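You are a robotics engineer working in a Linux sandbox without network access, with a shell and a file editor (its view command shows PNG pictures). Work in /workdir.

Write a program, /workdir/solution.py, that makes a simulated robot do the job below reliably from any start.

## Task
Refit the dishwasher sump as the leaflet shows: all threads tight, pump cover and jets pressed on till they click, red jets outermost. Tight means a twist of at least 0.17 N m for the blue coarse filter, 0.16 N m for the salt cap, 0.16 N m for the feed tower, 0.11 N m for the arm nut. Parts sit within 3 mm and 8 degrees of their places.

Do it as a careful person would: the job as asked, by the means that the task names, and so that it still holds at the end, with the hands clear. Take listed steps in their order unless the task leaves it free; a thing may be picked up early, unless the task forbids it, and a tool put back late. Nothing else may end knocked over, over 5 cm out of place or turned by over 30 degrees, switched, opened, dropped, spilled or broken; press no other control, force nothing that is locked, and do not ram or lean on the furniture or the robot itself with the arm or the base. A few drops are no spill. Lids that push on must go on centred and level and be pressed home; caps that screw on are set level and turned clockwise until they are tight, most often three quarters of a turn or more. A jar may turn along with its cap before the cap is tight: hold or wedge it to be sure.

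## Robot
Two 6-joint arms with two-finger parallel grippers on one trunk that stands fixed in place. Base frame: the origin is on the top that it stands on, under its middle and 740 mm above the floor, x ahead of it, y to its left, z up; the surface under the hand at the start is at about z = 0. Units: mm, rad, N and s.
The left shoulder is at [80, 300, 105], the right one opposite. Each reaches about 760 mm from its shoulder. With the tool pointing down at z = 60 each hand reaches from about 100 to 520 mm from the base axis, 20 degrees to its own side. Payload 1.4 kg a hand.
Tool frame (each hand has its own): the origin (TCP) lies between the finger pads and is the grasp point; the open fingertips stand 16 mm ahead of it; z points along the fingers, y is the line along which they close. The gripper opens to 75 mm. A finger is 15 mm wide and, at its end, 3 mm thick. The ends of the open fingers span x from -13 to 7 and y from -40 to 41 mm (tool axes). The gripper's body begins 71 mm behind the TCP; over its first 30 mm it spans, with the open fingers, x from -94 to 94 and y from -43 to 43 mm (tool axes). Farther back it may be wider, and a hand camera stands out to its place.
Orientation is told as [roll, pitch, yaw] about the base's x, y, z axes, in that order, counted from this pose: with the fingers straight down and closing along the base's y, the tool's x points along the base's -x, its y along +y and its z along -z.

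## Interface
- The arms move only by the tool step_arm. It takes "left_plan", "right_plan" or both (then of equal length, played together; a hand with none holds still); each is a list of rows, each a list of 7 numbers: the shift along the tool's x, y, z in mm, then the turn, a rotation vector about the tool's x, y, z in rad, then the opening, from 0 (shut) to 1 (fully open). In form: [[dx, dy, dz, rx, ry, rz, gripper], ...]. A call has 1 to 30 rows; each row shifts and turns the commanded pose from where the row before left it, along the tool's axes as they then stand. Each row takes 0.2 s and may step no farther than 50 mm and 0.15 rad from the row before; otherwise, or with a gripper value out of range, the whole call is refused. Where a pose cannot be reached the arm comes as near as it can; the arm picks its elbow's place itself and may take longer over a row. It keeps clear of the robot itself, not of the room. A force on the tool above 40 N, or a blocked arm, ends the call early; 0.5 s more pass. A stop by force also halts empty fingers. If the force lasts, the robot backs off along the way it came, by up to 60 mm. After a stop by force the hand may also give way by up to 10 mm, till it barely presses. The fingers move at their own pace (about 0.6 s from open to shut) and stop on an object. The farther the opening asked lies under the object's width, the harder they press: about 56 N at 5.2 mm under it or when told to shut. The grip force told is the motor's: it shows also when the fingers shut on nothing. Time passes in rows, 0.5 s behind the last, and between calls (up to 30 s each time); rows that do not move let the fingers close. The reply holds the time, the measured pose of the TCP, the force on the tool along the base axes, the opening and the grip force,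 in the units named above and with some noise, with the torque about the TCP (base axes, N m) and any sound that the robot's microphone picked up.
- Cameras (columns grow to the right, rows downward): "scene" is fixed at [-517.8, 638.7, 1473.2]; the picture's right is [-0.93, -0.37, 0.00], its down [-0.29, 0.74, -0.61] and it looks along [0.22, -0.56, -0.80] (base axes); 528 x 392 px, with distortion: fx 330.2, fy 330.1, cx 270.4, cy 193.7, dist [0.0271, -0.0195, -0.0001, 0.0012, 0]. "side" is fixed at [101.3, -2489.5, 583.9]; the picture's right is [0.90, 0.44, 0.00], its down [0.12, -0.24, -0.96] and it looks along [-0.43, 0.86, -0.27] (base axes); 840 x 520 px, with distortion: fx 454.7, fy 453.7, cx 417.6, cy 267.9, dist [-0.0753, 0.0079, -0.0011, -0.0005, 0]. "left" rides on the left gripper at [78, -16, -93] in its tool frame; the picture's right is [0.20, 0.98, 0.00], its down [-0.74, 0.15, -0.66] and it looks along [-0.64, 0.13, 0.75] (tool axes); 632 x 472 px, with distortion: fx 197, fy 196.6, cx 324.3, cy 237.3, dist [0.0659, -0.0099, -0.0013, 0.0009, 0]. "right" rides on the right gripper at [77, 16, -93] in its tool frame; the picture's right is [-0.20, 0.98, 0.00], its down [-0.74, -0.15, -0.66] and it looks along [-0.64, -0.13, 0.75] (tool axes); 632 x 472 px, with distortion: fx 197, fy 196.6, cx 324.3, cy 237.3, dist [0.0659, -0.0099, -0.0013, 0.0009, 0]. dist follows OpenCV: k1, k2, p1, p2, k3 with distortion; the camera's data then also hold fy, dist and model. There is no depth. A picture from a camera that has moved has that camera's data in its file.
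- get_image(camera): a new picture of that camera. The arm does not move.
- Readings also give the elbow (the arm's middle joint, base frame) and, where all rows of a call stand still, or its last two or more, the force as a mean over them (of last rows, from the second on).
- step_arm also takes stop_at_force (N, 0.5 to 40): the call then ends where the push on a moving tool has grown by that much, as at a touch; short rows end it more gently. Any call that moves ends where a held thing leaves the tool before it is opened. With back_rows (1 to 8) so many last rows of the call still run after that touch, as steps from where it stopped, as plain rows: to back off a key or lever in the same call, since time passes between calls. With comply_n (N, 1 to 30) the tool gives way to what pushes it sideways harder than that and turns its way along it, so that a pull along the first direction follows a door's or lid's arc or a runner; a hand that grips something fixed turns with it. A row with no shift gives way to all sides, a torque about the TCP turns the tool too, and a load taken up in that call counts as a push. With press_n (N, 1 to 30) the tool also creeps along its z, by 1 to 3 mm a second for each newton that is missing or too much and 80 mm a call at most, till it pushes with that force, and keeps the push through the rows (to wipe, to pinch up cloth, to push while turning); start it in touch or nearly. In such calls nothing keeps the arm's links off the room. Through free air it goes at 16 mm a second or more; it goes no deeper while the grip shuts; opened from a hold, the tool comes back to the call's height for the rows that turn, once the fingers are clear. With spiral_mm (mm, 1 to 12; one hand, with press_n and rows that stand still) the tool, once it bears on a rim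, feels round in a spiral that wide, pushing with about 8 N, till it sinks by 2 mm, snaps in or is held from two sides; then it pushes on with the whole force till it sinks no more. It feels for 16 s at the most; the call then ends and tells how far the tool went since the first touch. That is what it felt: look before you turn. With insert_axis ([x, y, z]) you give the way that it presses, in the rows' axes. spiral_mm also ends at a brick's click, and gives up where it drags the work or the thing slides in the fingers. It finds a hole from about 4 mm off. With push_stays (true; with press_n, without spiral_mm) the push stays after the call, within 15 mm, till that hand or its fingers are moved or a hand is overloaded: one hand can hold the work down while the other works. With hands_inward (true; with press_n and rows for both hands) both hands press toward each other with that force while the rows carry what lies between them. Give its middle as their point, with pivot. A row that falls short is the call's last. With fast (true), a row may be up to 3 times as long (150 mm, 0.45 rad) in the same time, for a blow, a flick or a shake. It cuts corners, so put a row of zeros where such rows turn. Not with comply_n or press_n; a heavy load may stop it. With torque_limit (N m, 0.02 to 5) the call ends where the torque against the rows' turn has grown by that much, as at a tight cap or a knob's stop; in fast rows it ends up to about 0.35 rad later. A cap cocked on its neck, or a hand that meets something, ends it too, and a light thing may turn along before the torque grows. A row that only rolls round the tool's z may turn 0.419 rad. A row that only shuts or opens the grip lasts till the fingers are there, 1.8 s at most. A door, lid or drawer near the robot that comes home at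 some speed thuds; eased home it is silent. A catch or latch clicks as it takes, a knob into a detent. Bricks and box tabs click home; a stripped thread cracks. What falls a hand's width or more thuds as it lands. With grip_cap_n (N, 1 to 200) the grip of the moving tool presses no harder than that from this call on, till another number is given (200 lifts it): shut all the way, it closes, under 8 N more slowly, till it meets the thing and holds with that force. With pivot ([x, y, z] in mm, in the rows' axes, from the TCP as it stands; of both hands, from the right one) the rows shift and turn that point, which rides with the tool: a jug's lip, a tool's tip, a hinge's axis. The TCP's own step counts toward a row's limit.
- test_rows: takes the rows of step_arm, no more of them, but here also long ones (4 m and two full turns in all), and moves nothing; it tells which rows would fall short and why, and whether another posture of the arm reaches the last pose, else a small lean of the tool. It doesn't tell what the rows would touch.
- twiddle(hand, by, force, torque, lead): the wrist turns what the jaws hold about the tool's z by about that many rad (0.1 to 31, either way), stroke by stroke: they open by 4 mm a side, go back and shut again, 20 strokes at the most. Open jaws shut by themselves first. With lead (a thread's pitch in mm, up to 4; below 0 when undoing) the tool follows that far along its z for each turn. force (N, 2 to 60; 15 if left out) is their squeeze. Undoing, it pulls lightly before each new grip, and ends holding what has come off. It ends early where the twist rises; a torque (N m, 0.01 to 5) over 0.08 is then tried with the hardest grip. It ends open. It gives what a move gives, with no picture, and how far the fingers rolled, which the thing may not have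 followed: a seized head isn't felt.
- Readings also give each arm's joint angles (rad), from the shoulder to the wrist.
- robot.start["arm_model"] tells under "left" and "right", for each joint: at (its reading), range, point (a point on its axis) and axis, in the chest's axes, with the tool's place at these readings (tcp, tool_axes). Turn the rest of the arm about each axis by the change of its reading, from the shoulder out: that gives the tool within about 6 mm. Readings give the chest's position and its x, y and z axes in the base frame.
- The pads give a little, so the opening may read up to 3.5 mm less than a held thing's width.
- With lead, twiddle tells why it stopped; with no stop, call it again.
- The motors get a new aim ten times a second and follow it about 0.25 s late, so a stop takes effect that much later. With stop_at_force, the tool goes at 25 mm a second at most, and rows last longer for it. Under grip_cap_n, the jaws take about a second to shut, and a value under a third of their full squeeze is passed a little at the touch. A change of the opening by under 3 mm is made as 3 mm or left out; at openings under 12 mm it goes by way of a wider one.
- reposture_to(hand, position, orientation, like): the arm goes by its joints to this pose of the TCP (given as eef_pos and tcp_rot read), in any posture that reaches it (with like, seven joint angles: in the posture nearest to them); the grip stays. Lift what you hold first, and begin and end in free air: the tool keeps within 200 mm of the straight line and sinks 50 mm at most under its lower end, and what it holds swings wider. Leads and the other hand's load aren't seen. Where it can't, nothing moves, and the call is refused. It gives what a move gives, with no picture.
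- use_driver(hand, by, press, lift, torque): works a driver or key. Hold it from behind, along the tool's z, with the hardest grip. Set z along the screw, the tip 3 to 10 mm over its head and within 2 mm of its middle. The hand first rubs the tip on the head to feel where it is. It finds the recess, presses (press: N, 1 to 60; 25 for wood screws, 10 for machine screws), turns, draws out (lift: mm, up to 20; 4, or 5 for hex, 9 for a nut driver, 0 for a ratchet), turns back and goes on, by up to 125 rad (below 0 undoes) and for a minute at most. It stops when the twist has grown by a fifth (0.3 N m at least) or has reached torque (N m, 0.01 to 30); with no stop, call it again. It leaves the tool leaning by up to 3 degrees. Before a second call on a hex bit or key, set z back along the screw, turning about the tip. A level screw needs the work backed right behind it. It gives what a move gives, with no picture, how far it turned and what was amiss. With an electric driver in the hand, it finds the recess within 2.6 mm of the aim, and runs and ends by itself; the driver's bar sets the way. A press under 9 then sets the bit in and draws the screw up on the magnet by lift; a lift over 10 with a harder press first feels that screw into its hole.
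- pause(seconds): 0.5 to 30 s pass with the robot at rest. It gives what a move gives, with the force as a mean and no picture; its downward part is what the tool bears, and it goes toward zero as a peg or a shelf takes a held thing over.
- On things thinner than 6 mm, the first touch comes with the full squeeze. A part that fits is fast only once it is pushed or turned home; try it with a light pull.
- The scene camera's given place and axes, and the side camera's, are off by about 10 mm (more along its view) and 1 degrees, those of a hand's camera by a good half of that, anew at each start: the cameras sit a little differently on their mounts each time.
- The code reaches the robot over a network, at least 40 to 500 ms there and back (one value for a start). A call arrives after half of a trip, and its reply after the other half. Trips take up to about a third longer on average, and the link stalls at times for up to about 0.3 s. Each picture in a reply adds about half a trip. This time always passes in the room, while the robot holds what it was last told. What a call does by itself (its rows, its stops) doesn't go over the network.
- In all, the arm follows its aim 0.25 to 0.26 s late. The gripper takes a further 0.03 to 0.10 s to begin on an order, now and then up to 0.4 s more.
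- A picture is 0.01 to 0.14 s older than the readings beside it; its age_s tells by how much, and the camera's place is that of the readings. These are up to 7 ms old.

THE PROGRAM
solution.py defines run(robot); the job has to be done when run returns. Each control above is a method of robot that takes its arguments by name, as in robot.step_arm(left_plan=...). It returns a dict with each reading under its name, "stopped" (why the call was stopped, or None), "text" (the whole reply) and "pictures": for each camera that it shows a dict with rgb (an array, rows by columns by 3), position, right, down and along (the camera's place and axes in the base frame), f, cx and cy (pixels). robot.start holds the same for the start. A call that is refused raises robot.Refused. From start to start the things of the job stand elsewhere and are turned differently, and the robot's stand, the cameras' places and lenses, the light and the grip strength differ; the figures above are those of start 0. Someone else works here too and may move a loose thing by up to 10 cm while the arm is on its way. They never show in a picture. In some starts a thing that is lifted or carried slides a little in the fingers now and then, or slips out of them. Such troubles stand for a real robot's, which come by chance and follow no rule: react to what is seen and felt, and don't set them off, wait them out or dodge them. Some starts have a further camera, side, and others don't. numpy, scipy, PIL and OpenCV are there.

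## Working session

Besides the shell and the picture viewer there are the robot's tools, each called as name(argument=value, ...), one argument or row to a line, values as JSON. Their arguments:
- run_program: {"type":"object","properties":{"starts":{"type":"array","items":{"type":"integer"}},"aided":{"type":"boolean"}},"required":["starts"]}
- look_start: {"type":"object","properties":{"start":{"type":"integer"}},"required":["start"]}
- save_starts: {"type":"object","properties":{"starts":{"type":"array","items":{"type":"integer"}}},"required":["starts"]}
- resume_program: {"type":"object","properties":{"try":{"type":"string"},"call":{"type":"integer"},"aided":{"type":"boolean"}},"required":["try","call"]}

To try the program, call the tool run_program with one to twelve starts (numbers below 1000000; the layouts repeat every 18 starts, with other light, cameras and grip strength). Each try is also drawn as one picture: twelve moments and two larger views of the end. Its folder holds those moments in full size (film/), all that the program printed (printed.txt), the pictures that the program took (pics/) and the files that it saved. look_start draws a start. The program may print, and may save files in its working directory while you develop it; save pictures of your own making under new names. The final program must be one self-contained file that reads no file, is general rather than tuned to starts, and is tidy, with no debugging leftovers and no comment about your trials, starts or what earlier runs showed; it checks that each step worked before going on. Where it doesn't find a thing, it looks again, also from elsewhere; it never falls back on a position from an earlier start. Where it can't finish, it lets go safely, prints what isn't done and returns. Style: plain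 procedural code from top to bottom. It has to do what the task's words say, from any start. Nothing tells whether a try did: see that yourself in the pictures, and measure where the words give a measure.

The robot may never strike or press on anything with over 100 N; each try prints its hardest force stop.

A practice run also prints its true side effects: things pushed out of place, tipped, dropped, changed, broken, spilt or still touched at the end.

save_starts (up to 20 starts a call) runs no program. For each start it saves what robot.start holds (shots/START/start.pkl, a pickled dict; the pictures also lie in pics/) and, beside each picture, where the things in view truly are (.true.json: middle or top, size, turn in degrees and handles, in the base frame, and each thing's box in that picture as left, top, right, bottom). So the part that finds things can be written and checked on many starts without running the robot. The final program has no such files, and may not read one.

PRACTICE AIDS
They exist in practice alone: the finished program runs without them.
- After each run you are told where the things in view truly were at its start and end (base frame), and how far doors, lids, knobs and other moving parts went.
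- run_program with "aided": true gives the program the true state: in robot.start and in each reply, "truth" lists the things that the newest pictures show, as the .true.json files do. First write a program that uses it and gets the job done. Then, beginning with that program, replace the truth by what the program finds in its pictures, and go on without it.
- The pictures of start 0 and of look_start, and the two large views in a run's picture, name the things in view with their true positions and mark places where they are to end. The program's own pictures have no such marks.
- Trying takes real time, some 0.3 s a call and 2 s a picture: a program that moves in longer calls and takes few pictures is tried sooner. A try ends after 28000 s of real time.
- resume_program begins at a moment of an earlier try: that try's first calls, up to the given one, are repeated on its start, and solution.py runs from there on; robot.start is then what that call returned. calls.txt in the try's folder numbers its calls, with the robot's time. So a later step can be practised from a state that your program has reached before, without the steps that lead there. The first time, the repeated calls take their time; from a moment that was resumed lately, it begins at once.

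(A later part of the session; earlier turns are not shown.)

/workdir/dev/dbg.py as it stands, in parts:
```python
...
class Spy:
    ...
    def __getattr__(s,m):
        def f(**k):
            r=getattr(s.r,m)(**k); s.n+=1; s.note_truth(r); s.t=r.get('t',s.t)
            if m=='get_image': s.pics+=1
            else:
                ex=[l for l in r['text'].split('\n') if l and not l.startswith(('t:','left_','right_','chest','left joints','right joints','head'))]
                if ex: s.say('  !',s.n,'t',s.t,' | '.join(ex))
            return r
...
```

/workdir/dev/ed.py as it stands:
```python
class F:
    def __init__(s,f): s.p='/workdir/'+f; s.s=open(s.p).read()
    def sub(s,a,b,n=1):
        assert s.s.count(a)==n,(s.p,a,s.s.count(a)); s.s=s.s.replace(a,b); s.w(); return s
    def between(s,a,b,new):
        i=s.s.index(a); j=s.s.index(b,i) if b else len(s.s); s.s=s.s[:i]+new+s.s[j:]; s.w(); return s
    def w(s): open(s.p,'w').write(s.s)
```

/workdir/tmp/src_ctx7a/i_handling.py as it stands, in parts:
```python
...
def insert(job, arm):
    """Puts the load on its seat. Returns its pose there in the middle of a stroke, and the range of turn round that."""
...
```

run_program(
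  starts=[21,24,27,28,30,33,36,41,44,47,49,53],
  aided=true,
)

```text
start 21: the program ran to its end; ended at 1421 s after 779 calls; force stops 0; side effects: none; picture: runs/019_start21/film.png
truly, at the start (base frame, mm): pump impeller middle [242.0, -329.0, 25.0], turned 81.0 degrees; flat sieve middle [457.0, 352.0, 19.0], turned 98.0 degrees; fine filter middle [355.0, 427.0, 32.0], turned -156.0 degrees; salt strainer middle [362.0, -157.0, 24.0], turned -11.0 degrees; yellow bearing ring middle [253.0, 295.0, 26.0], turned -90.0 degrees; spray arm middle [186.0, 78.0, 13.0], turned -92.0 degrees; pump cover middle [188.0, -228.0, 22.0], turned 21.0 degrees; blue coarse filter middle [488.0, 473.0, 37.0], turned -164.0 degrees; salt cap middle [479.0, -262.0, 27.0], turned -28.0 degrees; feed tower middle [347.0, 349.0, 28.0], turned -45.0 degrees; arm nut middle [280.0, 345.0, 21.0], turned 127.0 degrees; red jet middle [415.0, -136.0, 20.0], turned -15.0 degrees; green jet middle [419.0, -218.0, 20.0], turned -80.0 degrees; green jet middle [306.0, -320.0, 20.0], turned -106.0 degrees; red jet middle [412.0, -368.0, 9.0], turned -54.0 degrees; dishwasher sump middle [400.0, 60.0, 32.0], turned -90.0 degrees
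truly, at the end (base frame, mm): pump impeller middle [348.0, 8.0, 49.0], turned 154.0 degrees; flat sieve middle [383.0, 142.0, 43.0], turned 62.0 degrees; fine filter middle [382.0, 142.0, 56.0], turned 153.0 degrees; salt strainer middle [435.0, -40.0, 48.0], turned -15.0 degrees; yellow bearing ring middle [422.0, 60.0, 102.0], turned -140.0 degrees; spray arm middle [422.0, 59.0, 119.0], turned -90.0 degrees; pump cover middle [348.0, 8.0, 52.0], turned 165.0 degrees; blue coarse filter middle [382.0, 142.0, 63.0], turned -146.0 degrees; salt cap middle [436.0, -40.0, 51.0], turned 59.0 degrees; feed tower middle [422.0, 60.0, 87.0], turned 148.0 degrees; arm nut middle [422.0, 60.0, 135.0], turned 103.0 degrees; red jet middle [421.0, -66.0, 131.0], turned -34.0 degrees; green jet middle [422.0, 127.0, 131.0], turned -48.0 degrees; green jet middle [422.0, -9.0, 131.0], turned -57.0 degrees; red jet middle [422.0, 184.0, 131.0], turned 70.0 degrees; red tea towel middle [366.0, -531.0, 25.0], its own corners [[510.0, -547.0, 1.0], [363.0, -467.0, 3.0], [269.0, -610.0, 1.0], [381.0, -602.0, 1.0]], 21% lying open
pump cover: the hand did not get down to it
red jet: the hand did not get down to it
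The sump is refitted.

start 24: the program ran to its end; ended at 1463 s after 812 calls; force stops 0; side effects: none; picture: runs/019_start24/film.png
truly, at the start (base frame, mm): pump impeller middle [156.0, -79.0, 14.0], turned 33.0 degrees; flat sieve middle [433.0, 295.0, 19.0], turned -90.0 degrees; fine filter middle [330.0, 525.0, 23.0], turned -174.0 degrees; salt strainer middle [343.0, -155.0, 24.0], turned -90.0 degrees; yellow bearing ring middle [253.0, 295.0, 26.0], turned -90.0 degrees; spray arm middle [246.0, 60.0, 24.0], turned -90.0 degrees; pump cover middle [273.0, -188.0, 28.0], turned 51.0 degrees; blue coarse filter middle [420.0, 446.0, 37.0], turned -127.0 degrees; salt cap middle [296.0, -312.0, 27.0], turned -161.0 degrees; feed tower middle [327.0, 281.0, 28.0], turned -105.0 degrees; red jet middle [493.0, -130.0, 20.0], turned -68.0 degrees; green jet middle [409.0, -182.0, 20.0], turned -113.0 degrees; green jet middle [388.0, -411.0, 8.0], turned -9.0 degrees; red jet middle [441.0, -342.0, 20.0], turned -115.0 degrees; dishwasher sump middle [400.0, 60.0, 32.0], turned -90.0 degrees; red tea towel middle [366.0, -531.0, 25.0], its own corners [[510.0, -547.0, 1.0], [363.0, -467.0, 3.0], [269.0, -610.0, 1.0], [381.0, -602.0, 1.0]], 21% lying open
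truly, at the end (base frame, mm): flat sieve middle [382.0, 142.0, 43.0], turned -121.0 degrees; fine filter middle [382.0, 142.0, 56.0], turned 85.0 degrees; salt strainer middle [435.0, -40.0, 48.0], turned -90.0 degrees; spray arm middle [422.0, 60.0, 119.0], turned -86.0 degrees; pump cover middle [348.0, 8.0, 52.0], turned 67.0 degrees; blue coarse filter middle [382.0, 142.0, 63.0], turned -128.0 degrees; salt cap middle [436.0, -40.0, 51.0], turned -71.0 degrees; feed tower middle [422.0, 60.0, 87.0], turned 85.0 degrees; arm nut middle [422.0, 60.0, 135.0], turned -93.0 degrees; red jet middle [429.0, -65.0, 131.0], turned -54.0 degrees; green jet middle [426.0, -8.0, 131.0], turned -83.0 degrees; green jet middle [418.0, 127.0, 131.0], turned 100.0 degrees; red tea towel middle [366.0, -531.0, 25.0], its own corners [[510.0, -547.0, 1.0], [363.0, -467.0, 3.0], [269.0, -610.0, 1.0], [381.0, -602.0, 1.0]], 21% lying open
green jet: it is no longer where it was
green jet: it cannot be put down as it is held
green jet: it cannot be put down as it is held
The sump is refitted.

start 27: the program ran to its end; ended at 1659 s after 844 calls; force stops 0; side effects: none; picture: runs/019_start27/film.png
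truly, at the start (base frame, mm): pump impeller middle [171.0, 58.0, 14.0], turned 110.0 degrees; flat sieve middle [432.0, 308.0, 19.0], turned 95.0 degrees; fine filter middle [436.0, 492.0, 27.0], turned -69.0 degrees; salt strainer middle [348.0, -116.0, 24.0], turned -10.0 degrees; yellow bearing ring middle [253.0, 295.0, 26.0], turned -90.0 degrees; spray arm middle [246.0, 60.0, 24.0], turned -90.0 degrees; pump cover middle [251.0, -193.0, 28.0], turned 141.0 degrees; blue coarse filter middle [326.0, 473.0, 37.0], turned -173.0 degrees; salt cap middle [507.0, -357.0, 22.0], turned -42.0 degrees; feed tower middle [333.0, 315.0, 63.0], turned -90.0 degrees; arm nut middle [198.0, 400.0, 15.0], turned -47.0 degrees; red jet middle [492.0, -158.0, 20.0], turned -155.0 degrees; green jet middle [348.0, -209.0, 20.0], turned -46.0 degrees; green jet middle [411.0, -251.0, 20.0], turned -47.0 degrees; red jet middle [404.0, -298.0, 20.0], turned -149.0 degrees; dishwasher sump middle [400.0, 60.0, 32.0], turned -90.0 degrees
truly, at the end (base frame, mm): pump impeller middle [348.0, 8.0, 49.0], turned 122.0 degrees; flat sieve middle [382.0, 141.0, 43.0], turned 48.0 degrees; fine filter middle [382.0, 142.0, 56.0], turned -130.0 degrees; salt strainer middle [435.0, -40.0, 48.0], turned -16.0 degrees; spray arm middle [422.0, 59.0, 119.0], turned -87.0 degrees; pump cover middle [348.0, 8.0, 52.0], turned 159.0 degrees; blue coarse filter middle [382.0, 142.0, 63.0], turned -167.0 degrees; salt cap middle [436.0, -40.0, 51.0], turned 56.0 degrees; feed tower middle [422.0, 60.0, 87.0], turned -59.0 degrees; arm nut middle [422.0, 60.0, 135.0], turned -151.0 degrees; red jet middle [429.0, -65.0, 131.0], turned -137.0 degrees; green jet middle [426.0, -8.0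, 131.0], turned -24.0 degrees; red jet middle [415.0, 184.0, 131.0], turned -11.0 degrees; red tea towel middle [366.0, -531.0, 25.0], its own corners [[510.0, -547.0, 1.0], [363.0, -467.0, 3.0], [269.0, -610.0, 1.0], [381.0, -602.0, 1.0]], 21% lying open
red jet: it slipped out of the fingers
The sump is refitted.

start 28: the program ran to its end; ended at 1230 s after 738 calls; force stops 0; side effects: none; picture: runs/019_start28/film.png
truly, at the start (base frame, mm): pump impeller middle [150.0, -11.0, 14.0], turned -157.0 degrees; flat sieve middle [445.0, 534.0, 19.0], turned 174.0 degrees; fine filter middle [327.0, 572.0, 32.0], turned 163.0 degrees; salt strainer middle [313.0, -36.0, 24.0], turned 102.0 degrees; yellow bearing ring middle [253.0, 395.0, 26.0], turned -90.0 degrees; spray arm middle [230.0, 127.0, 24.0], turned 95.0 degrees; pump cover middle [279.0, -157.0, 28.0], turned 86.0 degrees; blue coarse filter middle [462.0, 396.0, 37.0], turned -50.0 degrees; salt cap middle [437.0, -201.0, 27.0], turned -30.0 degrees; feed tower middle [343.0, 475.0, 28.0], turned -89.0 degrees; arm nut middle [182.0, 459.0, 10.0], turned 107.0 degrees; red jet middle [514.0, -42.0, 9.0], turned 101.0 degrees; green jet middle [477.0, -269.0, 9.0], turned -76.0 degrees; green jet middle [353.0, -252.0, 20.0], turned 15.0 degrees; red jet middle [377.0, -209.0, 20.0], turned -66.0 degrees; red tea towel middle [366.0, -431.0, 25.0], its own corners [[510.0, -447.0, 1.0], [363.0, -367.0, 3.0], [269.0, -510.0, 1.0], [381.0, -502.0, 1.0]], 21% lying open
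truly, at the end (base frame, mm): pump impeller middle [348.0, 108.0, 49.0], turned -124.0 degrees; flat sieve middle [382.0, 242.0, 43.0], turned 130.0 degrees; fine filter middle [382.0, 242.0, 56.0], turned 107.0 degrees; salt strainer middle [435.0, 60.0, 48.0], turned 118.0 degrees; yellow bearing ring middle [422.0, 160.0, 102.0], turned -151.0 degrees; spray arm middle [422.0, 160.0, 119.0], turned 90.0 degrees; pump cover middle [348.0, 108.0, 52.0], turned 110.0 degrees; blue coarse filter middle [382.0, 242.0, 63.0], turned -15.0 degrees; salt cap middle [436.0, 60.0, 51.0], turned 51.0 degrees; feed tower middle [422.0, 160.0, 87.0], turned -124.0 degrees; arm nut middle [422.0, 160.0, 135.0], turned 51.0 degrees; red jet middle [422.0, 285.0, 131.0], turned 95.0 degrees; green jet middle [422.0, 228.0, 131.0], turned 83.0 degrees; green jet middle [422.0, 92.0, 131.0], turned 42.0 degrees; red tea towel middle [366.0, -431.0, 25.0], its own corners [[510.0, -447.0, 1.0], [363.0, -367.0, 3.0], [269.0, -510.0, 1.0], [381.0, -502.0, 1.0]], 21% lying open; beige work board middle [358.0, 160.0, 11.0], turned -90.0 degrees
The sump is refitted.

start 30: the program ran to its end; ended at 1312 s after 790 calls; force stops 0; side effects: none; picture: runs/019_start30/film.png
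truly, at the start (base frame, mm): pump impeller middle [177.0, 23.0, 14.0], turned 60.0 degrees; flat sieve middle [433.0, 395.0, 19.0], turned -90.0 degrees; fine filter middle [358.0, 622.0, 23.0], turned 174.0 degrees; salt strainer middle [343.0, -55.0, 24.0], turned -90.0 degrees; yellow bearing ring middle [253.0, 395.0, 26.0], turned -90.0 degrees; spray arm middle [246.0, 160.0, 24.0], turned -90.0 degrees; pump cover middle [218.0, -155.0, 28.0], turned 154.0 degrees; blue coarse filter middle [301.0, 487.0, 37.0], turned 17.0 degrees; salt cap middle [509.0, -234.0, 25.0], turned -136.0 degrees; feed tower middle [333.0, 415.0, 63.0], turned -90.0 degrees; arm nut middle [170.0, 335.0, 10.0], turned -109.0 degrees; red jet middle [451.0, -48.0, 20.0], turned -102.0 degrees; green jet middle [343.0, -143.0, 20.0], turned 85.0 degrees; green jet middle [413.0, -86.0, 20.0], turned 169.0 degrees; red jet middle [313.0, -218.0, 20.0], turned 42.0 degrees; red tea towel middle [366.0, -431.0, 25.0], its own corners [[510.0, -447.0, 1.0], [363.0, -367.0, 3.0], [269.0, -510.0, 1.0], [381.0, -502.0, 1.0]], 21% lying open
truly, at the end (base frame, mm): pump impeller middle [348.0, 108.0, 49.0], turned 88.0 degrees; flat sieve middle [382.0, 242.0, 43.0], turned -110.0 degrees; fine filter middle [382.0, 241.0, 56.0], turned -77.0 degrees; salt strainer middle [436.0, 60.0, 48.0], turned -72.0 degrees; yellow bearing ring middle [422.0, 159.0, 102.0], turned -160.0 degrees; spray arm middle [422.0, 159.0, 119.0], turned -90.0 degrees; pump cover middle [348.0, 108.0, 52.0], turned -173.0 degrees; blue coarse filter middle [382.0, 242.0, 63.0], turned 35.0 degrees; salt cap middle [436.0, 60.0, 51.0], turned -35.0 degrees; feed tower middle [422.0, 160.0, 87.0],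 turned -67.0 degrees; arm nut middle [422.0, 160.0, 135.0], turned 142.0 degrees; red jet middle [423.0, 284.0, 131.0], turned -47.0 degrees; green jet middle [423.0, 227.0, 131.0], turned -148.0 degrees; red tea towel middle [366.0, -431.0, 25.0], its own corners [[510.0, -447.0, 1.0], [363.0, -367.0, 3.0], [269.0, -510.0, 1.0], [381.0, -502.0, 1.0]], 21% lying open; beige work board middle [358.0, 160.0, 11.0], turned -90.0 degrees; dishwasher sump middle [400.0, 160.0, 32.0], turned -90.0 degrees
green jet: it does not go onto its seat
The sump is refitted.

start 33: the program ran to its end; ended at 1596 s after 882 calls; force stops 0; side effects: none; picture: runs/019_start33/film.png
truly, at the start (base frame, mm): pump impeller middle [176.0, 99.0, 14.0], turned -16.0 degrees; flat sieve middle [433.0, 345.0, 19.0], turned -90.0 degrees; fine filter middle [440.0, 488.0, 32.0], turned -130.0 degrees; salt strainer middle [350.0, -93.0, 24.0], turned 100.0 degrees; yellow bearing ring middle [253.0, 345.0, 26.0], turned -90.0 degrees; spray arm middle [246.0, 110.0, 24.0], turned -90.0 degrees; pump cover middle [168.0, -132.0, 17.0], turned -127.0 degrees; blue coarse filter middle [345.0, 581.0, 23.0], turned -12.0 degrees; salt cap middle [409.0, -175.0, 27.0], turned -165.0 degrees; feed tower middle [320.0, 457.0, 28.0], turned -91.0 degrees; arm nut middle [194.0, 382.0, 10.0], turned 144.0 degrees; red jet middle [404.0, -102.0, 20.0], turned -89.0 degrees; green jet middle [400.0, -254.0, 20.0], turned 177.0 degrees; red jet middle [515.0, -117.0, 8.0], turned 92.0 degrees; red tea towel middle [366.0, -481.0, 25.0], its own corners [[510.0, -497.0, 1.0], [363.0, -417.0, 3.0], [269.0, -560.0, 1.0], [381.0, -552.0, 1.0]], 21% lying open; brush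 pot middle [178.0, 485.0, -242.0], turned -90.0 degrees
truly, at the end (base frame, mm): flat sieve middle [383.0, 192.0, 43.0], turned -110.0 degrees; fine filter middle [382.0, 192.0, 56.0], turned -172.0 degrees; salt strainer middle [436.0, 11.0, 48.0], turned 125.0 degrees; spray arm middle [422.0, 110.0, 119.0], turned -92.0 degrees; pump cover middle [348.0, 58.0, 52.0], turned -116.0 degrees; blue coarse filter middle [382.0, 192.0, 63.0], turned -59.0 degrees; salt cap middle [436.0, 10.0, 51.0], turned -98.0 degrees; feed tower middle [422.0, 110.0, 87.0], turned -140.0 degrees; arm nut middle [422.0, 110.0, 135.0], turned -176.0 degrees; green jet middle [424.0, 178.0, 131.0], turned -140.0 degrees; green jet middle [420.0, 42.0, 131.0], turned 166.0 degrees; red jet middle [426.0, 235.0, 131.0], turned 92.0 degrees; red tea towel middle [366.0, -481.0, 25.0], its own corners [[510.0, -497.0, 1.0], [363.0, -417.0, 3.0], [269.0, -560.0, 1.0], [381.0, -552.0, 1.0]], 21% lying open
red jet: no hand can take it where it lies
red jet: no hand can take it where it lies
red jet: it is no longer where it was
red jet: it is no longer where it was
red jet: it cannot be put down as it is held
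red jet: it cannot be put down as it is held
red jet: it cannot be put down as it is held
The sump is refitted.

start 36: the program ran to its end; ended at 1496 s after 849 calls; force stops 0; side effects: none; picture: runs/019_start36/film.png
truly, at the start (base frame, mm): pump impeller middle [161.0, -72.0, 14.0], turned -9.0 degrees; flat sieve middle [433.0, 245.0, 19.0], turned -90.0 degrees; fine filter middle [470.0, 400.0, 32.0], turned 94.0 degrees; salt strainer middle [317.0, -173.0, 24.0], turned 37.0 degrees; spray arm middle [246.0, 10.0, 24.0], turned -90.0 degrees; pump cover middle [283.0, -309.0, 28.0], turned 149.0 degrees; blue coarse filter middle [325.0, 415.0, 37.0], turned -168.0 degrees; salt cap middle [392.0, -378.0, 27.0], turned -151.0 degrees; feed tower middle [318.0, 303.0, 28.0], turned 155.0 degrees; arm nut middle [179.0, 157.0, 10.0], turned 12.0 degrees; red jet middle [482.0, -201.0, 20.0], turned -147.0 degrees; green jet middle [449.0, -273.0, 20.0], turned 165.0 degrees; green jet middle [324.0, -235.0, 20.0], turned -23.0 degrees; red jet middle [529.0, -340.0, 9.0], turned -134.0 degrees; dishwasher sump middle [400.0, 10.0, 32.0], turned -90.0 degrees; red tea towel middle [366.0, -581.0, 25.0], its own corners [[510.0, -597.0, 1.0], [363.0, -517.0, 3.0], [269.0, -660.0, 1.0], [381.0, -652.0, 1.0]], 21% lying open
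truly, at the end (base frame, mm): pump impeller middle [349.0, -42.0, 49.0], turned -46.0 degrees; flat sieve middle [383.0, 91.0, 43.0], turned -118.0 degrees; fine filter middle [383.0, 91.0, 56.0], turned 54.0 degrees; salt strainer middle [436.0, -90.0, 48.0], turned 47.0 degrees; yellow bearing ring middle [423.0, 9.0, 102.0], turned -137.0 degrees; spray arm middle [422.0, 9.0, 119.0], turned -87.0 degrees; pump cover middle [348.0, -42.0, 52.0], turned -169.0 degrees; blue coarse filter middle [383.0, 92.0, 63.0], turned -169.0 degrees; salt cap middle [436.0, -90.0, 51.0], turned -51.0 degrees; feed tower middle [423.0, 10.0, 87.0], turned 152.0 degrees; arm nut middle [423.0, 10.0, 135.0], turned 14.0 degrees; red jet middle [428.0, -116.0, 131.0], turned -130.0 degrees; green jet middle [419.0, 77.0, 131.0], turned -154.0 degrees; green jet middle [426.0, -59.0, 131.0], turned -10.0 degrees; red jet middle [416.0, 134.0, 131.0], turned 100.0 degrees; red tea towel middle [366.0, -581.0, 25.0], its own corners [[510.0, -597.0, 1.0], [363.0, -517.0, 3.0], [269.0, -660.0, 1.0], [381.0, -652.0, 1.0]], 21% lying open
The sump is refitted.

start 41: the program ran to its end; ended at 1590 s after 875 calls; force stops 0; side effects: none; picture: runs/019_start41/film.png
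truly, at the start (base frame, mm): pump impeller middle [172.0, -58.0, 14.0], turned 38.0 degrees; flat sieve middle [341.0, 406.0, 19.0], turned -81.0 degrees; fine filter middle [515.0, 441.0, 28.0], turned 2.0 degrees; salt strainer middle [343.0, -55.0, 24.0], turned -90.0 degrees; yellow bearing ring middle [253.0, 395.0, 26.0], turned -90.0 degrees; spray arm middle [219.0, 177.0, 24.0], turned -90.0 degrees; pump cover middle [272.0, -220.0, 28.0], turned 151.0 degrees; blue coarse filter middle [377.0, 517.0, 37.0], turned -167.0 degrees; salt cap middle [426.0, -273.0, 22.0], turned -164.0 degrees; feed tower middle [532.0, 716.0, 17.0], turned 68.0 degrees; red jet middle [458.0, -14.0, 20.0], turned -77.0 degrees; green jet middle [523.0, -206.0, 9.0], turned -63.0 degrees; red jet middle [392.0, -139.0, 20.0], turned -171.0 degrees; red tea towel middle [366.0, -431.0, 25.0], its own corners [[510.0, -447.0, 1.0], [363.0, -367.0, 3.0], [269.0, -510.0, 1.0], [381.0, -502.0, 1.0]], 21% lying open; outlet tee middle [346.0, -286.0, -231.0], turned -90.0 degrees; beige work board middle [358.0, 160.0, 11.0], turned -90.0 degrees
truly, at the end (base frame, mm): pump impeller middle [348.0, 107.0, 49.0], turned 79.0 degrees; flat sieve middle [382.0, 241.0, 43.0], turned -101.0 degrees; fine filter middle [382.0, 241.0, 56.0], turned -18.0 degrees; salt strainer middle [436.0, 59.0, 48.0], turned -77.0 degrees; yellow bearing ring middle [422.0, 159.0, 102.0], turned -156.0 degrees; spray arm middle [422.0, 160.0, 119.0], turned -90.0 degrees; pump cover middle [348.0, 107.0, 52.0], turned -158.0 degrees; blue coarse filter middle [382.0, 241.0, 63.0], turned -154.0 degrees; salt cap middle [436.0, 60.0, 51.0], turned -5.0 degrees; feed tower middle [422.0,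 160.0, 87.0], turned 3.0 degrees; arm nut middle [422.0, 160.0, 135.0], turned -143.0 degrees; red jet middle [422.0, 285.0, 131.0], turned 180.0 degrees; green jet middle [422.0, 228.0, 131.0], turned -111.0 degrees; red tea towel middle [366.0, -431.0, 25.0], its own corners [[510.0, -447.0, 1.0], [363.0, -367.0, 3.0], [269.0, -510.0, 1.0], [381.0, -502.0, 1.0]], 21% lying open; beige work board middle [358.0, 160.0, 11.0], turned -90.0 degrees; dishwasher sump middle [400.0, 159.0, 32.0], turned -90.0 degrees
feed tower: the hand did not get down to it
feed tower: the hand did not get down to it
green jet: it does not go onto its seat
The sump is refitted.

start 44: the program ran to its end; ended at 975 s after 509 calls; force stops 0; side effects: none; picture: runs/019_start44/film.png
truly, at the start (base frame, mm): flat sieve middle [433.0, 195.0, 19.0], turned -90.0 degrees; fine filter middle [473.0, 318.0, 32.0], turned 30.0 degrees; salt strainer middle [373.0, -219.0, 24.0], turned 87.0 degrees; spray arm middle [166.0, -316.0, 13.0], turned -99.0 degrees; pump cover middle [248.0, -25.0, 28.0], turned 87.0 degrees; blue coarse filter middle [343.0, 351.0, 37.0], turned 170.0 degrees; salt cap middle [326.0, -355.0, 27.0], turned 180.0 degrees; feed tower middle [333.0, 215.0, 63.0], turned -90.0 degrees; red jet middle [428.0, -210.0, 20.0], turned 145.0 degrees; green jet middle [292.0, -242.0, 20.0], turned -139.0 degrees; red jet middle [483.0, -324.0, 20.0], turned 36.0 degrees; dishwasher sump middle [400.0, -40.0, 32.0], turned -90.0 degrees; beige work board middle [358.0, -40.0, 11.0], turned -90.0 degrees; sump leaflet middle [628.0, -85.0, 133.0], turned -90.0 degrees; red tea towel middle [366.0, -631.0, 25.0], its own corners [[510.0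, -647.0, 1.0], [363.0, -567.0, 3.0], [269.0, -710.0, 1.0], [381.0, -702.0, 1.0]], 21% lying open; black work board middle [276.0, 280.0, -279.0], turned -90.0 degrees
truly, at the end (base frame, mm): flat sieve middle [383.0, 41.0, 43.0], turned -143.0 degrees; fine filter middle [383.0, 42.0, 56.0], turned -16.0 degrees; salt strainer middle [435.0, -140.0, 48.0], turned 96.0 degrees; spray arm middle [166.0, -316.0, 13.0], turned -99.0 degrees; pump cover middle [348.0, -92.0, 52.0], turned 65.0 degrees; blue coarse filter middle [383.0, 42.0, 63.0], turned 176.0 degrees; salt cap middle [436.0, -140.0, 51.0], turned -80.0 degrees; feed tower middle [422.0, -40.0, 87.0], turned -72.0 degrees; red jet middle [428.0, -210.0, 20.0], turned 145.0 degrees; green jet middle [485.0, -388.0, 20.0], turned 116.0 degrees; green jet middle [292.0, -242.0, 20.0], turned -139.0 degrees; red jet middle [483.0, -324.0, 20.0], turned 36.0 degrees; red tea towel middle [366.0, -631.0, 25.0], its own corners [[510.0, -647.0, 1.0], [363.0, -567.0, 3.0], [269.0, -710.0, 1.0], [381.0, -702.0, 1.0]], 21% lying open
spray arm: no hand can take it where it lies
spray arm: no hand can take it where it lies
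spray arm: no hand can take it where it lies
spray arm: no hand can take it where it lies
spray arm: no hand can take it where it lies
spray arm: no hand can take it where it lies
spray arm: no hand can take it where it lies
spray arm: no hand can take it where it lies
spray arm: no hand can take it where it lies
spray arm: no hand can take it where it lies
spray arm: no hand can take it where it lies
Stopped: too many setbacks
Not done: spray arm, arm nut, green jet, green jet, red jet, red jet

start 47: the program ran to its end; ended at 1441 s after 770 calls; force stops 0; side effects: none; picture: runs/019_start47/film.png
truly, at the start (base frame, mm): pump impeller middle [249.0, -175.0, 25.0], turned 25.0 degrees; flat sieve middle [433.0, 245.0, 19.0], turned -90.0 degrees; fine filter middle [438.0, 355.0, 32.0], turned -90.0 degrees; salt strainer middle [343.0, -205.0, 24.0], turned -90.0 degrees; yellow bearing ring middle [253.0, 245.0, 26.0], turned -90.0 degrees; spray arm middle [203.0, 67.0, 22.0], turned -110.0 degrees; pump cover middle [229.0, -345.0, 28.0], turned 114.0 degrees; blue coarse filter middle [332.0, 401.0, 37.0], turned 114.0 degrees; salt cap middle [360.0, -336.0, 27.0], turned 11.0 degrees; feed tower middle [418.0, 417.0, 28.0], turned 149.0 degrees; arm nut middle [251.0, 356.0, 21.0], turned -27.0 degrees; red jet middle [392.0, -170.0, 20.0], turned 118.0 degrees; green jet middle [501.0, -372.0, 20.0], turned 4.0 degrees; green jet middle [355.0, -245.0, 20.0], turned -173.0 degrees; red jet middle [297.0, -272.0, 20.0], turned 67.0 degrees; dishwasher sump middle [400.0, 10.0, 32.0], turned -90.0 degrees
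truly, at the end (base frame, mm): pump impeller middle [349.0, -42.0, 49.0], turned 35.0 degrees; flat sieve middle [383.0, 92.0, 43.0], turned -122.0 degrees; fine filter middle [383.0, 92.0, 56.0], turned -152.0 degrees; salt strainer middle [436.0, -90.0, 48.0], turned -85.0 degrees; yellow bearing ring middle [423.0, 10.0, 102.0], turned -148.0 degrees; spray arm middle [423.0, 10.0, 119.0], turned -85.0 degrees; pump cover middle [349.0, -42.0, 52.0], turned -161.0 degrees; blue coarse filter middle [383.0, 92.0, 63.0], turned 125.0 degrees; salt cap middle [437.0, -90.0, 51.0], turned 102.0 degrees; feed tower middle [423.0, 10.0, 87.0], turned -162.0 degrees; arm nut middle [423.0, 10.0, 135.0], turned -82.0 degrees; red jet middle [433.0, -115.0, 131.0], turned 95.0 degrees; green jet middle [417.0, 78.0, 131.0], turned 62.0 degrees; green jet middle [429.0, -58.0, 131.0], turned -145.0 degrees; red jet middle [413.0, 134.0, 131.0], turned 105.0 degrees; red tea towel middle [366.0, -581.0, 25.0], its own corners [[510.0, -597.0, 1.0], [363.0, -517.0, 3.0], [269.0, -660.0, 1.0], [381.0, -652.0, 1.0]], 21% lying open
spray arm: it slipped out of the fingers
spray arm: it slipped out of the fingers
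The sump is refitted.

start 49: the program ran to its end; ended at 1250 s after 737 calls; force stops 0; side effects: none; picture: runs/019_start49/film.png
truly, at the start (base frame, mm): pump impeller middle [150.0, -410.0, 19.0], turned -102.0 degrees; flat sieve middle [383.0, 195.0, 19.0], turned -90.0 degrees; fine filter middle [417.0, 393.0, 27.0], turned 26.0 degrees; salt strainer middle [286.0, -232.0, 24.0], turned 6.0 degrees; spray arm middle [196.0, -40.0, 24.0], turned -90.0 degrees; pump cover middle [117.0, -167.0, 17.0], turned -149.0 degrees; blue coarse filter middle [356.0, 295.0, 37.0], turned 12.0 degrees; salt cap middle [295.0, -331.0, 27.0], turned 38.0 degrees; feed tower middle [265.0, 385.0, 27.0], turned 92.0 degrees; red jet middle [398.0, -230.0, 20.0], turned -90.0 degrees; green jet middle [349.0, -261.0, 20.0], turned 103.0 degrees; green jet middle [443.0, -287.0, 20.0], turned -179.0 degrees; red jet middle [425.0, -443.0, 20.0], turned -33.0 degrees; sump leaflet middle [570.0, -100.0, 133.0], turned -90.0 degrees; dishwasher sump middle [350.0, -40.0, 32.0], turned -90.0 degrees; beige work board middle [308.0, -40.0, 11.0], turned -90.0 degrees
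truly, at the end (base frame, mm): pump impeller middle [299.0, -92.0, 49.0], turned 39.0 degrees; flat sieve middle [333.0, 42.0, 43.0], turned -121.0 degrees; fine filter middle [332.0, 42.0, 56.0], turned -52.0 degrees; salt strainer middle [386.0, -140.0, 48.0], turned 20.0 degrees; yellow bearing ring middle [373.0, -40.0, 102.0], turned -98.0 degrees; spray arm middle [373.0, -40.0, 119.0], turned -87.0 degrees; pump cover middle [299.0, -92.0, 52.0], turned -131.0 degrees; blue coarse filter middle [332.0, 42.0, 63.0], turned 30.0 degrees; salt cap middle [387.0, -140.0, 51.0], turned 128.0 degrees; feed tower middle [373.0, -40.0, 87.0], turned -156.0 degrees; arm nut middle [373.0, -40.0, 135.0], turned 97.0 degrees; red tea towel middle [316.0, -631.0, 25.0], its own corners [[460.0, -647.0, 1.0], [313.0, -567.0, 3.0], [219.0, -710.0, 1.0], [331.0, -702.0, 1.0]], 21% lying open
The sump is refitted.

start 53: the program ran to its end; ended at 1326 s after 715 calls; force stops 0; side effects: none; picture: runs/019_start53/film.png
truly, at the start (base frame, mm): pump impeller middle [252.0, 22.0, 25.0], turned -52.0 degrees; flat sieve middle [433.0, 495.0, 19.0], turned -90.0 degrees; fine filter middle [337.0, 604.0, 32.0], turned -176.0 degrees; salt strainer middle [356.0, 43.0, 24.0], turned -36.0 degrees; yellow bearing ring middle [253.0, 495.0, 26.0], turned -90.0 degrees; spray arm middle [204.0, 225.0, 20.0], turned -95.0 degrees; pump cover middle [188.0, -79.0, 22.0], turned 170.0 degrees; blue coarse filter middle [437.0, 704.0, 22.0], turned -175.0 degrees; salt cap middle [290.0, -105.0, 27.0], turned 119.0 degrees; feed tower middle [364.0, 678.0, 27.0], turned 122.0 degrees; arm nut middle [171.0, 590.0, 10.0], turned -14.0 degrees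; red jet middle [471.0, 71.0, 20.0], turned -96.0 degrees; green jet middle [404.0, -52.0, 20.0], turned -127.0 degrees; green jet middle [515.0, -74.0, 9.0], turned 168.0 degrees; red jet middle [427.0, -155.0, 20.0], turned 38.0 degrees; dishwasher sump middle [400.0, 260.0, 32.0], turned -90.0 degrees
truly, at the end (base frame, mm): flat sieve middle [382.0, 342.0, 43.0], turned -107.0 degrees; fine filter middle [382.0, 342.0, 56.0], turned 136.0 degrees; salt strainer middle [435.0, 160.0, 48.0], turned -7.0 degrees; yellow bearing ring middle [422.0, 260.0, 102.0], turned -135.0 degrees; spray arm middle [422.0, 260.0, 119.0], turned 91.0 degrees; pump cover middle [348.0, 208.0, 52.0], turned -125.0 degrees; blue coarse filter middle [382.0, 342.0, 63.0], turned -155.0 degrees; salt cap middle [436.0, 160.0, 51.0], turned -138.0 degrees; feed tower middle [422.0, 260.0, 87.0], turned -135.0 degrees; arm nut middle [422.0, 260.0, 135.0], turned -27.0 degrees; red jet middle [420.0, 385.0, 131.0], turned -69.0 degrees; green jet middle [423.0, 192.0, 131.0], turned -112.0 degrees; green jet middle [421.0, 328.0, 131.0], turned 173.0 degrees; red tea towel middle [366.0, -331.0, 25.0], its own corners [[510.0, -347.0, 1.0], [363.0, -267.0, 3.0], [269.0, -410.0, 1.0], [381.0, -402.0, 1.0]], 21% lying open; beige work board middle [358.0, 260.0, 11.0], turned -90.0 degrees; dishwasher sump middle [400.0, 260.0, 32.0], turned -90.0 degrees
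The sump is refitted.
```

```bash
cd /workdir; cat dev/st.py; python dev/st.py 019 2>&1 | tail -60 | cut -c1-250
```

```text
import re,sys,glob,collections,numpy as np
run=sys.argv[1]; good=collections.defaultdict(list); bad=collections.defaultdict(list)
for f in sorted(glob.glob(f'/workdir/runs/{run}_start*/log.txt')):
    s=f.split('start')[1].split('/')[0]; last=None
    for l in open(f):
        if l.startswith('PART'): p=l[5:l.index(' call')]
        m=re.search(r'#(\d+) p(\d+) inspect ([\d.]+): mine-true \[(.*?)\].*tilt (\S+)',l)
        if m and m[2]!=last:
            last=m[2]; e=np.array(m[4].split(),float); sc=float(m[3])
            if np.linalg.norm(e)<9: good[p].append((sc,s,m[1],m[5]))
            elif sc>0.25: bad[p].append((sc,s,m[1],int(np.linalg.norm(e))))
for p in good:
    print(p,'| good',' '.join('%.2f'%g[0]+(f'({g[1]}#{g[2]},t{g[3]})' if g[0]<.43 else '') for g in sorted(good[p])),'| BAD',' '.join(f'{b[0]:.2f}({b[1]}#{b[2]},{b[3]}mm)' for b in sorted(bad[p])[::-1][:10]))
flat sieve | good 0.68 0.71 0.72 0.72 0.74 0.74 0.75 0.76 0.79 0.80 0.82 0.84 | BAD 
salt strainer | good 0.68 0.75 0.80 0.84 0.85 0.87 0.88 0.88 0.88 0.88 0.89 0.90 | BAD 
impeller | good 0.54 0.62 0.62 0.62 0.63 0.65 0.66 0.67 0.68 0.69 0.72 0.72 | BAD 
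fine filter | good 0.54 0.55 0.55 0.56 0.59 0.60 0.63 0.66 0.66 0.66 0.67 0.68 | BAD 
pump cover | good 0.54 0.56 0.63 0.70 0.72 0.74 0.75 0.75 0.76 0.78 0.80 0.81 0.82 | BAD 
salt cap | good 0.61 0.62 0.64 0.64 0.65 0.65 0.66 0.67 0.70 0.71 0.72 0.73 | BAD 
coarse filter | good 0.53 0.55 0.55 0.57 0.57 0.58 0.58 0.58 0.59 0.59 0.61 0.61 0.62 0.65 | BAD 
feed tower | good 0.46 0.46 0.49 0.51 0.51 0.52 0.52 0.58 0.59 0.59 0.62 0.63 0.63 0.64 0.66 0.66 0.67 0.67 | BAD 
bearing ring | good 0.67 0.70 0.71 0.73 0.74 0.74 0.74 0.75 0.76 0.76 0.77 0.79 | BAD 
spray arm | good 0.51 0.51 0.52 0.52 0.53 0.53 0.53 0.54 0.54 0.54 0.54 0.69 0.70 0.73 0.73 0.74 0.75 0.76 0.77 0.78 0.82 0.83 0.86 0.87 | BAD 
arm nut | good 0.38(27#89,t20) 0.43 0.51 0.52 0.55 0.56 0.59 0.60 0.60 0.61 0.61 0.62 0.64 0.72 | BAD 
green jet | good 0.61 0.61 0.61 0.62 0.64 0.64 0.64 0.64 0.64 0.65 0.65 0.65 0.65 0.66 0.66 0.66 0.68 0.68 0.68 0.69 0.69 0.69 0.69 0.71 0.71 0.71 0.73 0.73 0.74 0.74 | BAD 
red jet | good 0.39(33#143,t90) 0.42(27#153,t134) 0.43 0.45 0.45 0.51 0.58 0.63 0.63 0.63 0.64 0.64 0.65 0.65 0.65 0.65 0.66 0.67 0.67 0.67 0.67 0.68 0.68 0.69 0.69 0.71 0.72 0.72 0.73 0.73 0.74 0.74 0.75 0.76 0.78 0.78 | BAD 
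```

```bash
cd /workdir; grep -E "  ! " runs/019_start*/log.txt | grep -v "heard: snap$" | grep -v "torque" | cut -c1-260 | head -60
```

```text
runs/019_start21/log.txt:  ! 671 t 1257.9 heard: snap | stops so far: 1 | stopped in row 1 (right hand): the arm was blocked; the commanded pose is now the measured one
runs/019_start21/log.txt:  ! 672 t 1259.0 stops so far: 1
runs/019_start21/log.txt:  ! 673 t 1260.1 stops so far: 1
runs/019_start21/log.txt:  ! 674 t 1261.4 stops so far: 1
runs/019_start21/log.txt:  ! 676 t 1265.2 stops so far: 1
runs/019_start21/log.txt:  ! 678 t 1267.8 stops so far: 1
runs/019_start21/log.txt:  ! 680 t 1272.8 stops so far: 1
runs/019_start21/log.txt:  ! 682 t 1274.7 stops so far: 1
runs/019_start21/log.txt:  ! 684 t 1276.5 stops so far: 1
runs/019_start21/log.txt:  ! 685 t 1277.8 stops so far: 1
runs/019_start21/log.txt:  ! 687 t 1280.8 stops so far: 1
runs/019_start21/log.txt:  ! 689 t 1282.2 stops so far: 1
runs/019_start21/log.txt:  ! 690 t 1283.3 stops so far: 1
runs/019_start21/log.txt:  ! 691 t 1284.5 stops so far: 1
runs/019_start21/log.txt:  ! 692 t 1285.5 stops so far: 1
runs/019_start21/log.txt:  ! 693 t 1289.0 stops so far: 1
runs/019_start21/log.txt:  ! 695 t 1290.5 stops so far: 1
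runs/019_start21/log.txt:  ! 696 t 1291.4 stops so far: 1
runs/019_start21/log.txt:  ! 697 t 1292.3 heard: snap | stops so far: 1
runs/019_start21/log.txt:  ! 698 t 1293.6 stops so far: 1
runs/019_start21/log.txt:  ! 699 t 1294.9 stops so far: 1
runs/019_start21/log.txt:  ! 700 t 1296.2 stops so far: 1
runs/019_start21/log.txt:  ! 702 t 1299.6 stops so far: 1
runs/019_start21/log.txt:  ! 704 t 1302.2 stops so far: 1
runs/019_start21/log.txt:  ! 706 t 1307.8 stops so far: 1
runs/019_start21/log.txt:  ! 708 t 1309.7 stops so far: 1
runs/019_start21/log.txt:  ! 710 t 1311.3 stops so far: 1
runs/019_start21/log.txt:  ! 711 t 1312.6 stops so far: 1
runs/019_start21/log.txt:  ! 713 t 1317.2 stops so far: 1
runs/019_start21/log.txt:  ! 715 t 1318.8 stops so far: 1
runs/019_start21/log.txt:  ! 716 t 1319.9 stops so far: 1
runs/019_start21/log.txt:  ! 717 t 1320.8 stops so far: 1
runs/019_start21/log.txt:  ! 718 t 1322.1 stops so far: 1
runs/019_start21/log.txt:  ! 719 t 1323.5 stops so far: 1
runs/019_start21/log.txt:  ! 720 t 1325.4 stops so far: 1
runs/019_start21/log.txt:  ! 722 t 1328.0 stops so far: 1
runs/019_start21/log.txt:  ! 724 t 1333.9 stops so far: 1
runs/019_start21/log.txt:  ! 725 t 1339.9 stops so far: 1
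runs/019_start21/log.txt:  ! 727 t 1341.8 stops so far: 1
runs/019_start21/log.txt:  ! 729 t 1343.0 stops so far: 1
runs/019_start21/log.txt:  ! 730 t 1344.0 stops so far: 1
runs/019_start21/log.txt:  ! 731 t 1344.9 stops so far: 1
runs/019_start21/log.txt:  ! 732 t 1346.2 stops so far: 1
runs/019_start21/log.txt:  ! 733 t 1349.8 stops so far: 1
runs/019_start21/log.txt:  ! 735 t 1352.9 stops so far: 1
runs/019_start21/log.txt:  ! 737 t 1358.4 stops so far: 1
runs/019_start21/log.txt:  ! 738 t 1361.2 stops so far: 1
runs/019_start21/log.txt:  ! 740 t 1363.9 stops so far: 1
runs/019_start21/log.txt:  ! 742 t 1368.3 stops so far: 1
runs/019_start21/log.txt:  ! 743 t 1374.1 stops so far: 1
runs/019_start21/log.txt:  ! 745 t 1376.0 stops so far: 1
runs/019_start21/log.txt:  ! 747 t 1377.3 stops so far: 1
runs/019_start21/log.txt:  ! 748 t 1378.2 stops so far: 1
runs/019_start21/log.txt:  ! 749 t 1379.5 stops so far: 1
runs/019_start21/log.txt:  ! 750 t 1380.8 stops so far: 1
runs/019_start21/log.txt:  ! 752 t 1385.7 stops so far: 1
runs/019_start21/log.txt:  ! 754 t 1387.0 stops so far: 1
runs/019_start21/log.txt:  ! 755 t 1387.9 stops so far: 1
runs/019_start21/log.txt:  ! 756 t 1389.0 stops so far: 1
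runs/019_start21/log.txt:  ! 757 t 1390.1 stops so far: 1
```

```bash
cd /workdir; python - <<'E'
import sys; sys.path.insert(0,'dev')
from ed import *
F('dev/dbg.py').sub("'right joints','head'))]","'right joints','head','stops so far'))]")
E
cat > dev/sb.py <<'E'
import sys,re
# sb.py run start pattern before after [nth]
run,s,pat,b,a=sys.argv[1:6]; L=[l for l in open(f'/workdir/runs/{run}_start{s}/log.txt').read().split('\n') if not re.match(r'    sump 0|  ! \d+ t \S+ stops so far: \d+$',l)]
idx=[i for i,l in enumerate(L) if re.search(pat,l)]
if len(sys.argv)>6: idx=[idx[int(k)] for k in sys.argv[6].split(',')]
last=-1
for i in idx:
    for k in range(max(i-int(b),last+1,0),min(i+int(a)+1,len(L))): print(re.sub(r' wall.*','',L[k])[:190]); last=k
    print('--')
E
grep -E "  ! " runs/019_start*/log.txt | sed 's/ | stops so far: [0-9]*//; s/stops so far: [0-9]* *|* *//' | grep -vE "heard: snap$|t [0-9.]+ $" | grep -v "torque" | cut -c10-260 | head -40; python dev/sb.py 019 21 SETBACK 8 14
```

```text
start21/log.txt:  ! 671 t 1257.9 heard: snap | stopped in row 1 (right hand): the arm was blocked; the commanded pose is now the measured one
start24/log.txt:  ! 804 t 1448.2 stopped in row 1 (right hand): the arm was blocked; the commanded pose is now the measured one
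start24/log.txt:  ! 805 t 1450.4 heard: snap | stopped in row 5 (right hand): the arm was blocked; the commanded pose is now the measured one
start27/log.txt:  ! 707 t 1425.5 heard: snap | stopped in row 1 (right hand): the arm was blocked; the commanded pose is now the measured one
start27/log.txt:  ! 752 t 1493.3 stopped in row 4 (right hand): the held thing left the tool; the commanded pose is now the measured one
start47/log.txt:  ! 420 t 789.8 stopped in row 4 (left hand): the held thing left the tool; the commanded pose is now the measured one
start47/log.txt:  ! 437 t 821.5 stopped in row 3 (left hand): the held thing left the tool; the commanded pose is now the measured one
  inspect [149.6 -292.6 17.0] right ((0.54 [148.2 -292.0 19.0] 0.56) (0.54 [148.2 -292.0 19.0] 0.52) (0.54 [148.2 -292.0 19.0] 0.54) (0.21 [148.7 -286.4 24.3] 89.93))
      #31 p44 inspect 0.54: mine-true [-1.9 -0.3 2.0] true [141.0, -302.0, 17.0] tilt 0 yaw -10.0 [0.0, 33.0]
      #32 p44 inspect 0.54: mine-true [-1.9 -0.3 2.0] true [141.0, -302.0, 17.0] tilt 0 yaw -10.0 [0.0, 33.0]
  plan right 5.19 lean -40.00 51.40 joints (-0.18 0.30 2.29 1.29 -0.07 0.06) False
  again [1.2 -0.3 0.0] 0.55 105 0.55
      #33 p45 again 0.55: mine-true [-0.6 -0.5 1.6] true [141.0, -302.0, 17.0] tilt 0 yaw -10.0 [0.0, 33.0]
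  again [0.2 0.2 -0.6] 0.58 126 0.49
      #34 p46 again 0.58: mine-true [-0.4 -0.3 1.0] true [141.0, -302.0, 17.0] tilt 0 yaw -10.0 [0.0, 33.0]
SETBACK pump cover the hand did not get down to it
  inspect [149.7 -292.0 18.0] right ((0.56 [147.7 -292.4 18.6] 0.70) (0.56 [147.7 -292.4 18.6] 0.64) (0.56 [147.7 -292.4 18.6] 0.69) (0.56 [147.7 -292.4 18.6] 0.64))
      #35 p50 inspect 0.56: mine-true [-1.0 -1.7 1.6] true [141.0, -302.0, 17.0] tilt 0 yaw -10.0 [0.0, 33.0]
      #36 p50 inspect 0.56: mine-true [-1.0 -1.7 1.6] true [141.0, -302.0, 17.0] tilt 0 yaw -10.0 [0.0, 33.0]
  plan right 6.15 lean -30.00 51.40 joints (-0.25 0.10 2.34 1.27 -0.08 0.12) False
  again [1.4 0.4 -0.7] 0.52 101 0.56
      #37 p51 again 0.52: mine-true [0.4 -1.3 0.6] true [141.0, -302.0, 17.0] tilt 0 yaw -10.0 [0.0, 33.0]
  again [0.3 -0.4 0.0] 0.57 125 0.56
      #38 p52 again 0.57: mine-true [0.8 -1.7 0.7] true [141.0, -302.0, 17.0] tilt 0 yaw -10.0 [0.0, 33.0]
  grip right miss [0.4 0.0 -0.1] width 48.70 51.40 F [0.0 0.0 -1.0]
  load [1.2 -0.0 1.0 -0.1 -0.4 -0.0] 0.60 115 y -0.02
      #39 p53 load 0.60: mine-true [0.6 -1.5 1.7] true [154.0, -306.0, 53.0] tilt 1 yaw -11.0 [37.0, 70.0]
  load [0.2 0.1 -0.0 -0.3 0.1 -0.2] 0.53 115 y 0.10
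      #40 p54 load 0.53: mine-true [-0.1 -0.4 -0.7] true [348.0, 8.0, 87.0] tilt 0 yaw 164.0 [70.0, 103.0]
  hover [-0.0 0.1 29.7] 0.29 rim 27.00 bearing 5.20
--
  inspect [357.8 -239.3 20.1] right ((0.64 [359.1 -239.3 19.2] 0.36) (0.63 [359.2 -239.3 19.2] 0.34) (0.63 [359.1 -239.3 19.2] 0.36) (0.63 [359.1 -239.3 19.2] 0.36))
      #149 p148 inspect 0.64: mine-true [1.1 0.7 -0.8] true [350.0, -249.0, 20.0] tilt 0 yaw 39.0 [11.0, 29.0]
      #150 p148 inspect 0.64: mine-true [1.1 0.7 -0.8] true [350.0, -249.0, 20.0] tilt 0 yaw 39.0 [11.0, 29.0]
  plan left 2.97 lean 40.00 15.80 joints (-1.09 1.04 0.74 0.69 -0.09 -0.05) False
  again [-0.6 0.0 1.5] 0.73 66 0.77
      #151 p149 again 0.73: mine-true [0.5 0.7 0.8] true [350.0, -249.0, 20.0] tilt 0 yaw 39.0 [11.0, 29.0]
  again [-0.4 1.2 0.1] 0.70 72 0.63
      #152 p150 again 0.70: mine-true [0.1 1.9 0.9] true [350.0, -249.0, 20.0] tilt 0 yaw 39.0 [11.0, 29.0]
SETBACK red jet the hand did not get down to it
  support [0.7 1.6 -0.5 -0.3 0.2 -0.2] 0.69 166 2
      #153 p152 support 0.69: mine-true [0.8 1.7 -1.2] true [422.0, 60.0, 119.0] tilt 0 yaw -83.0 [106.0, 131.0]
  inspect [358.1 -238.1 20.9] right ((0.67 [358.2 -239.1 20.3] 0.10) (0.66 [358.3 -239.1 20.2] 0.10) (0.66 [358.3 -239.1 20.2] 0.09) (0.66 [358.3 -239.2 20.2] 0.01))
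      #154 p154 inspect 0.67: mine-true [0.1 0.9 0.3] true [350.0, -249.0, 20.0] tilt 0 yaw 39.0 [11.0, 29.0]
      #155 p154 inspect 0.67: mine-true [0.1 0.9 0.3] true [350.0, -249.0, 20.0] tilt 0 yaw 39.0 [11.0, 29.0]
  plan left 4.70 lean 45.00 15.80 joints (-1.09 0.92 0.99 0.47 -0.08 -0.03) False
  again [-0.2 -0.2 0.5] 0.75 66 0.75
      #156 p155 again 0.75: mine-true [-0.1 0.7 0.8] true [350.0, -249.0, 20.0] tilt 0 yaw 39.0 [11.0, 29.0]
  again [0.5 1.4 -0.4] 0.73 74 0.65
      #157 p156 again 0.73: mine-true [0.4 2.1 0.3] true [350.0, -249.0, 20.0] tilt 0 yaw 39.0 [11.0, 29.0]
  grip left miss [-1.3 0.1 -1.0] width 14.80 15.80 F [-0.9 2.1 0.8]
  load [-1.9 0.0 0.7 0.1 0.6 -0.1] 0.77 51 y 0.05
      #158 p157 load 0.77: mine-true [-0.1 0.8 -0.6] true [344.0, -239.0, 57.0] tilt 0 yaw 40.0 [48.0, 66.0]
  load [-0.2 -0.0 0.2 0.1 0.3 -0.1] 0.78 49 y 0.03
--
```

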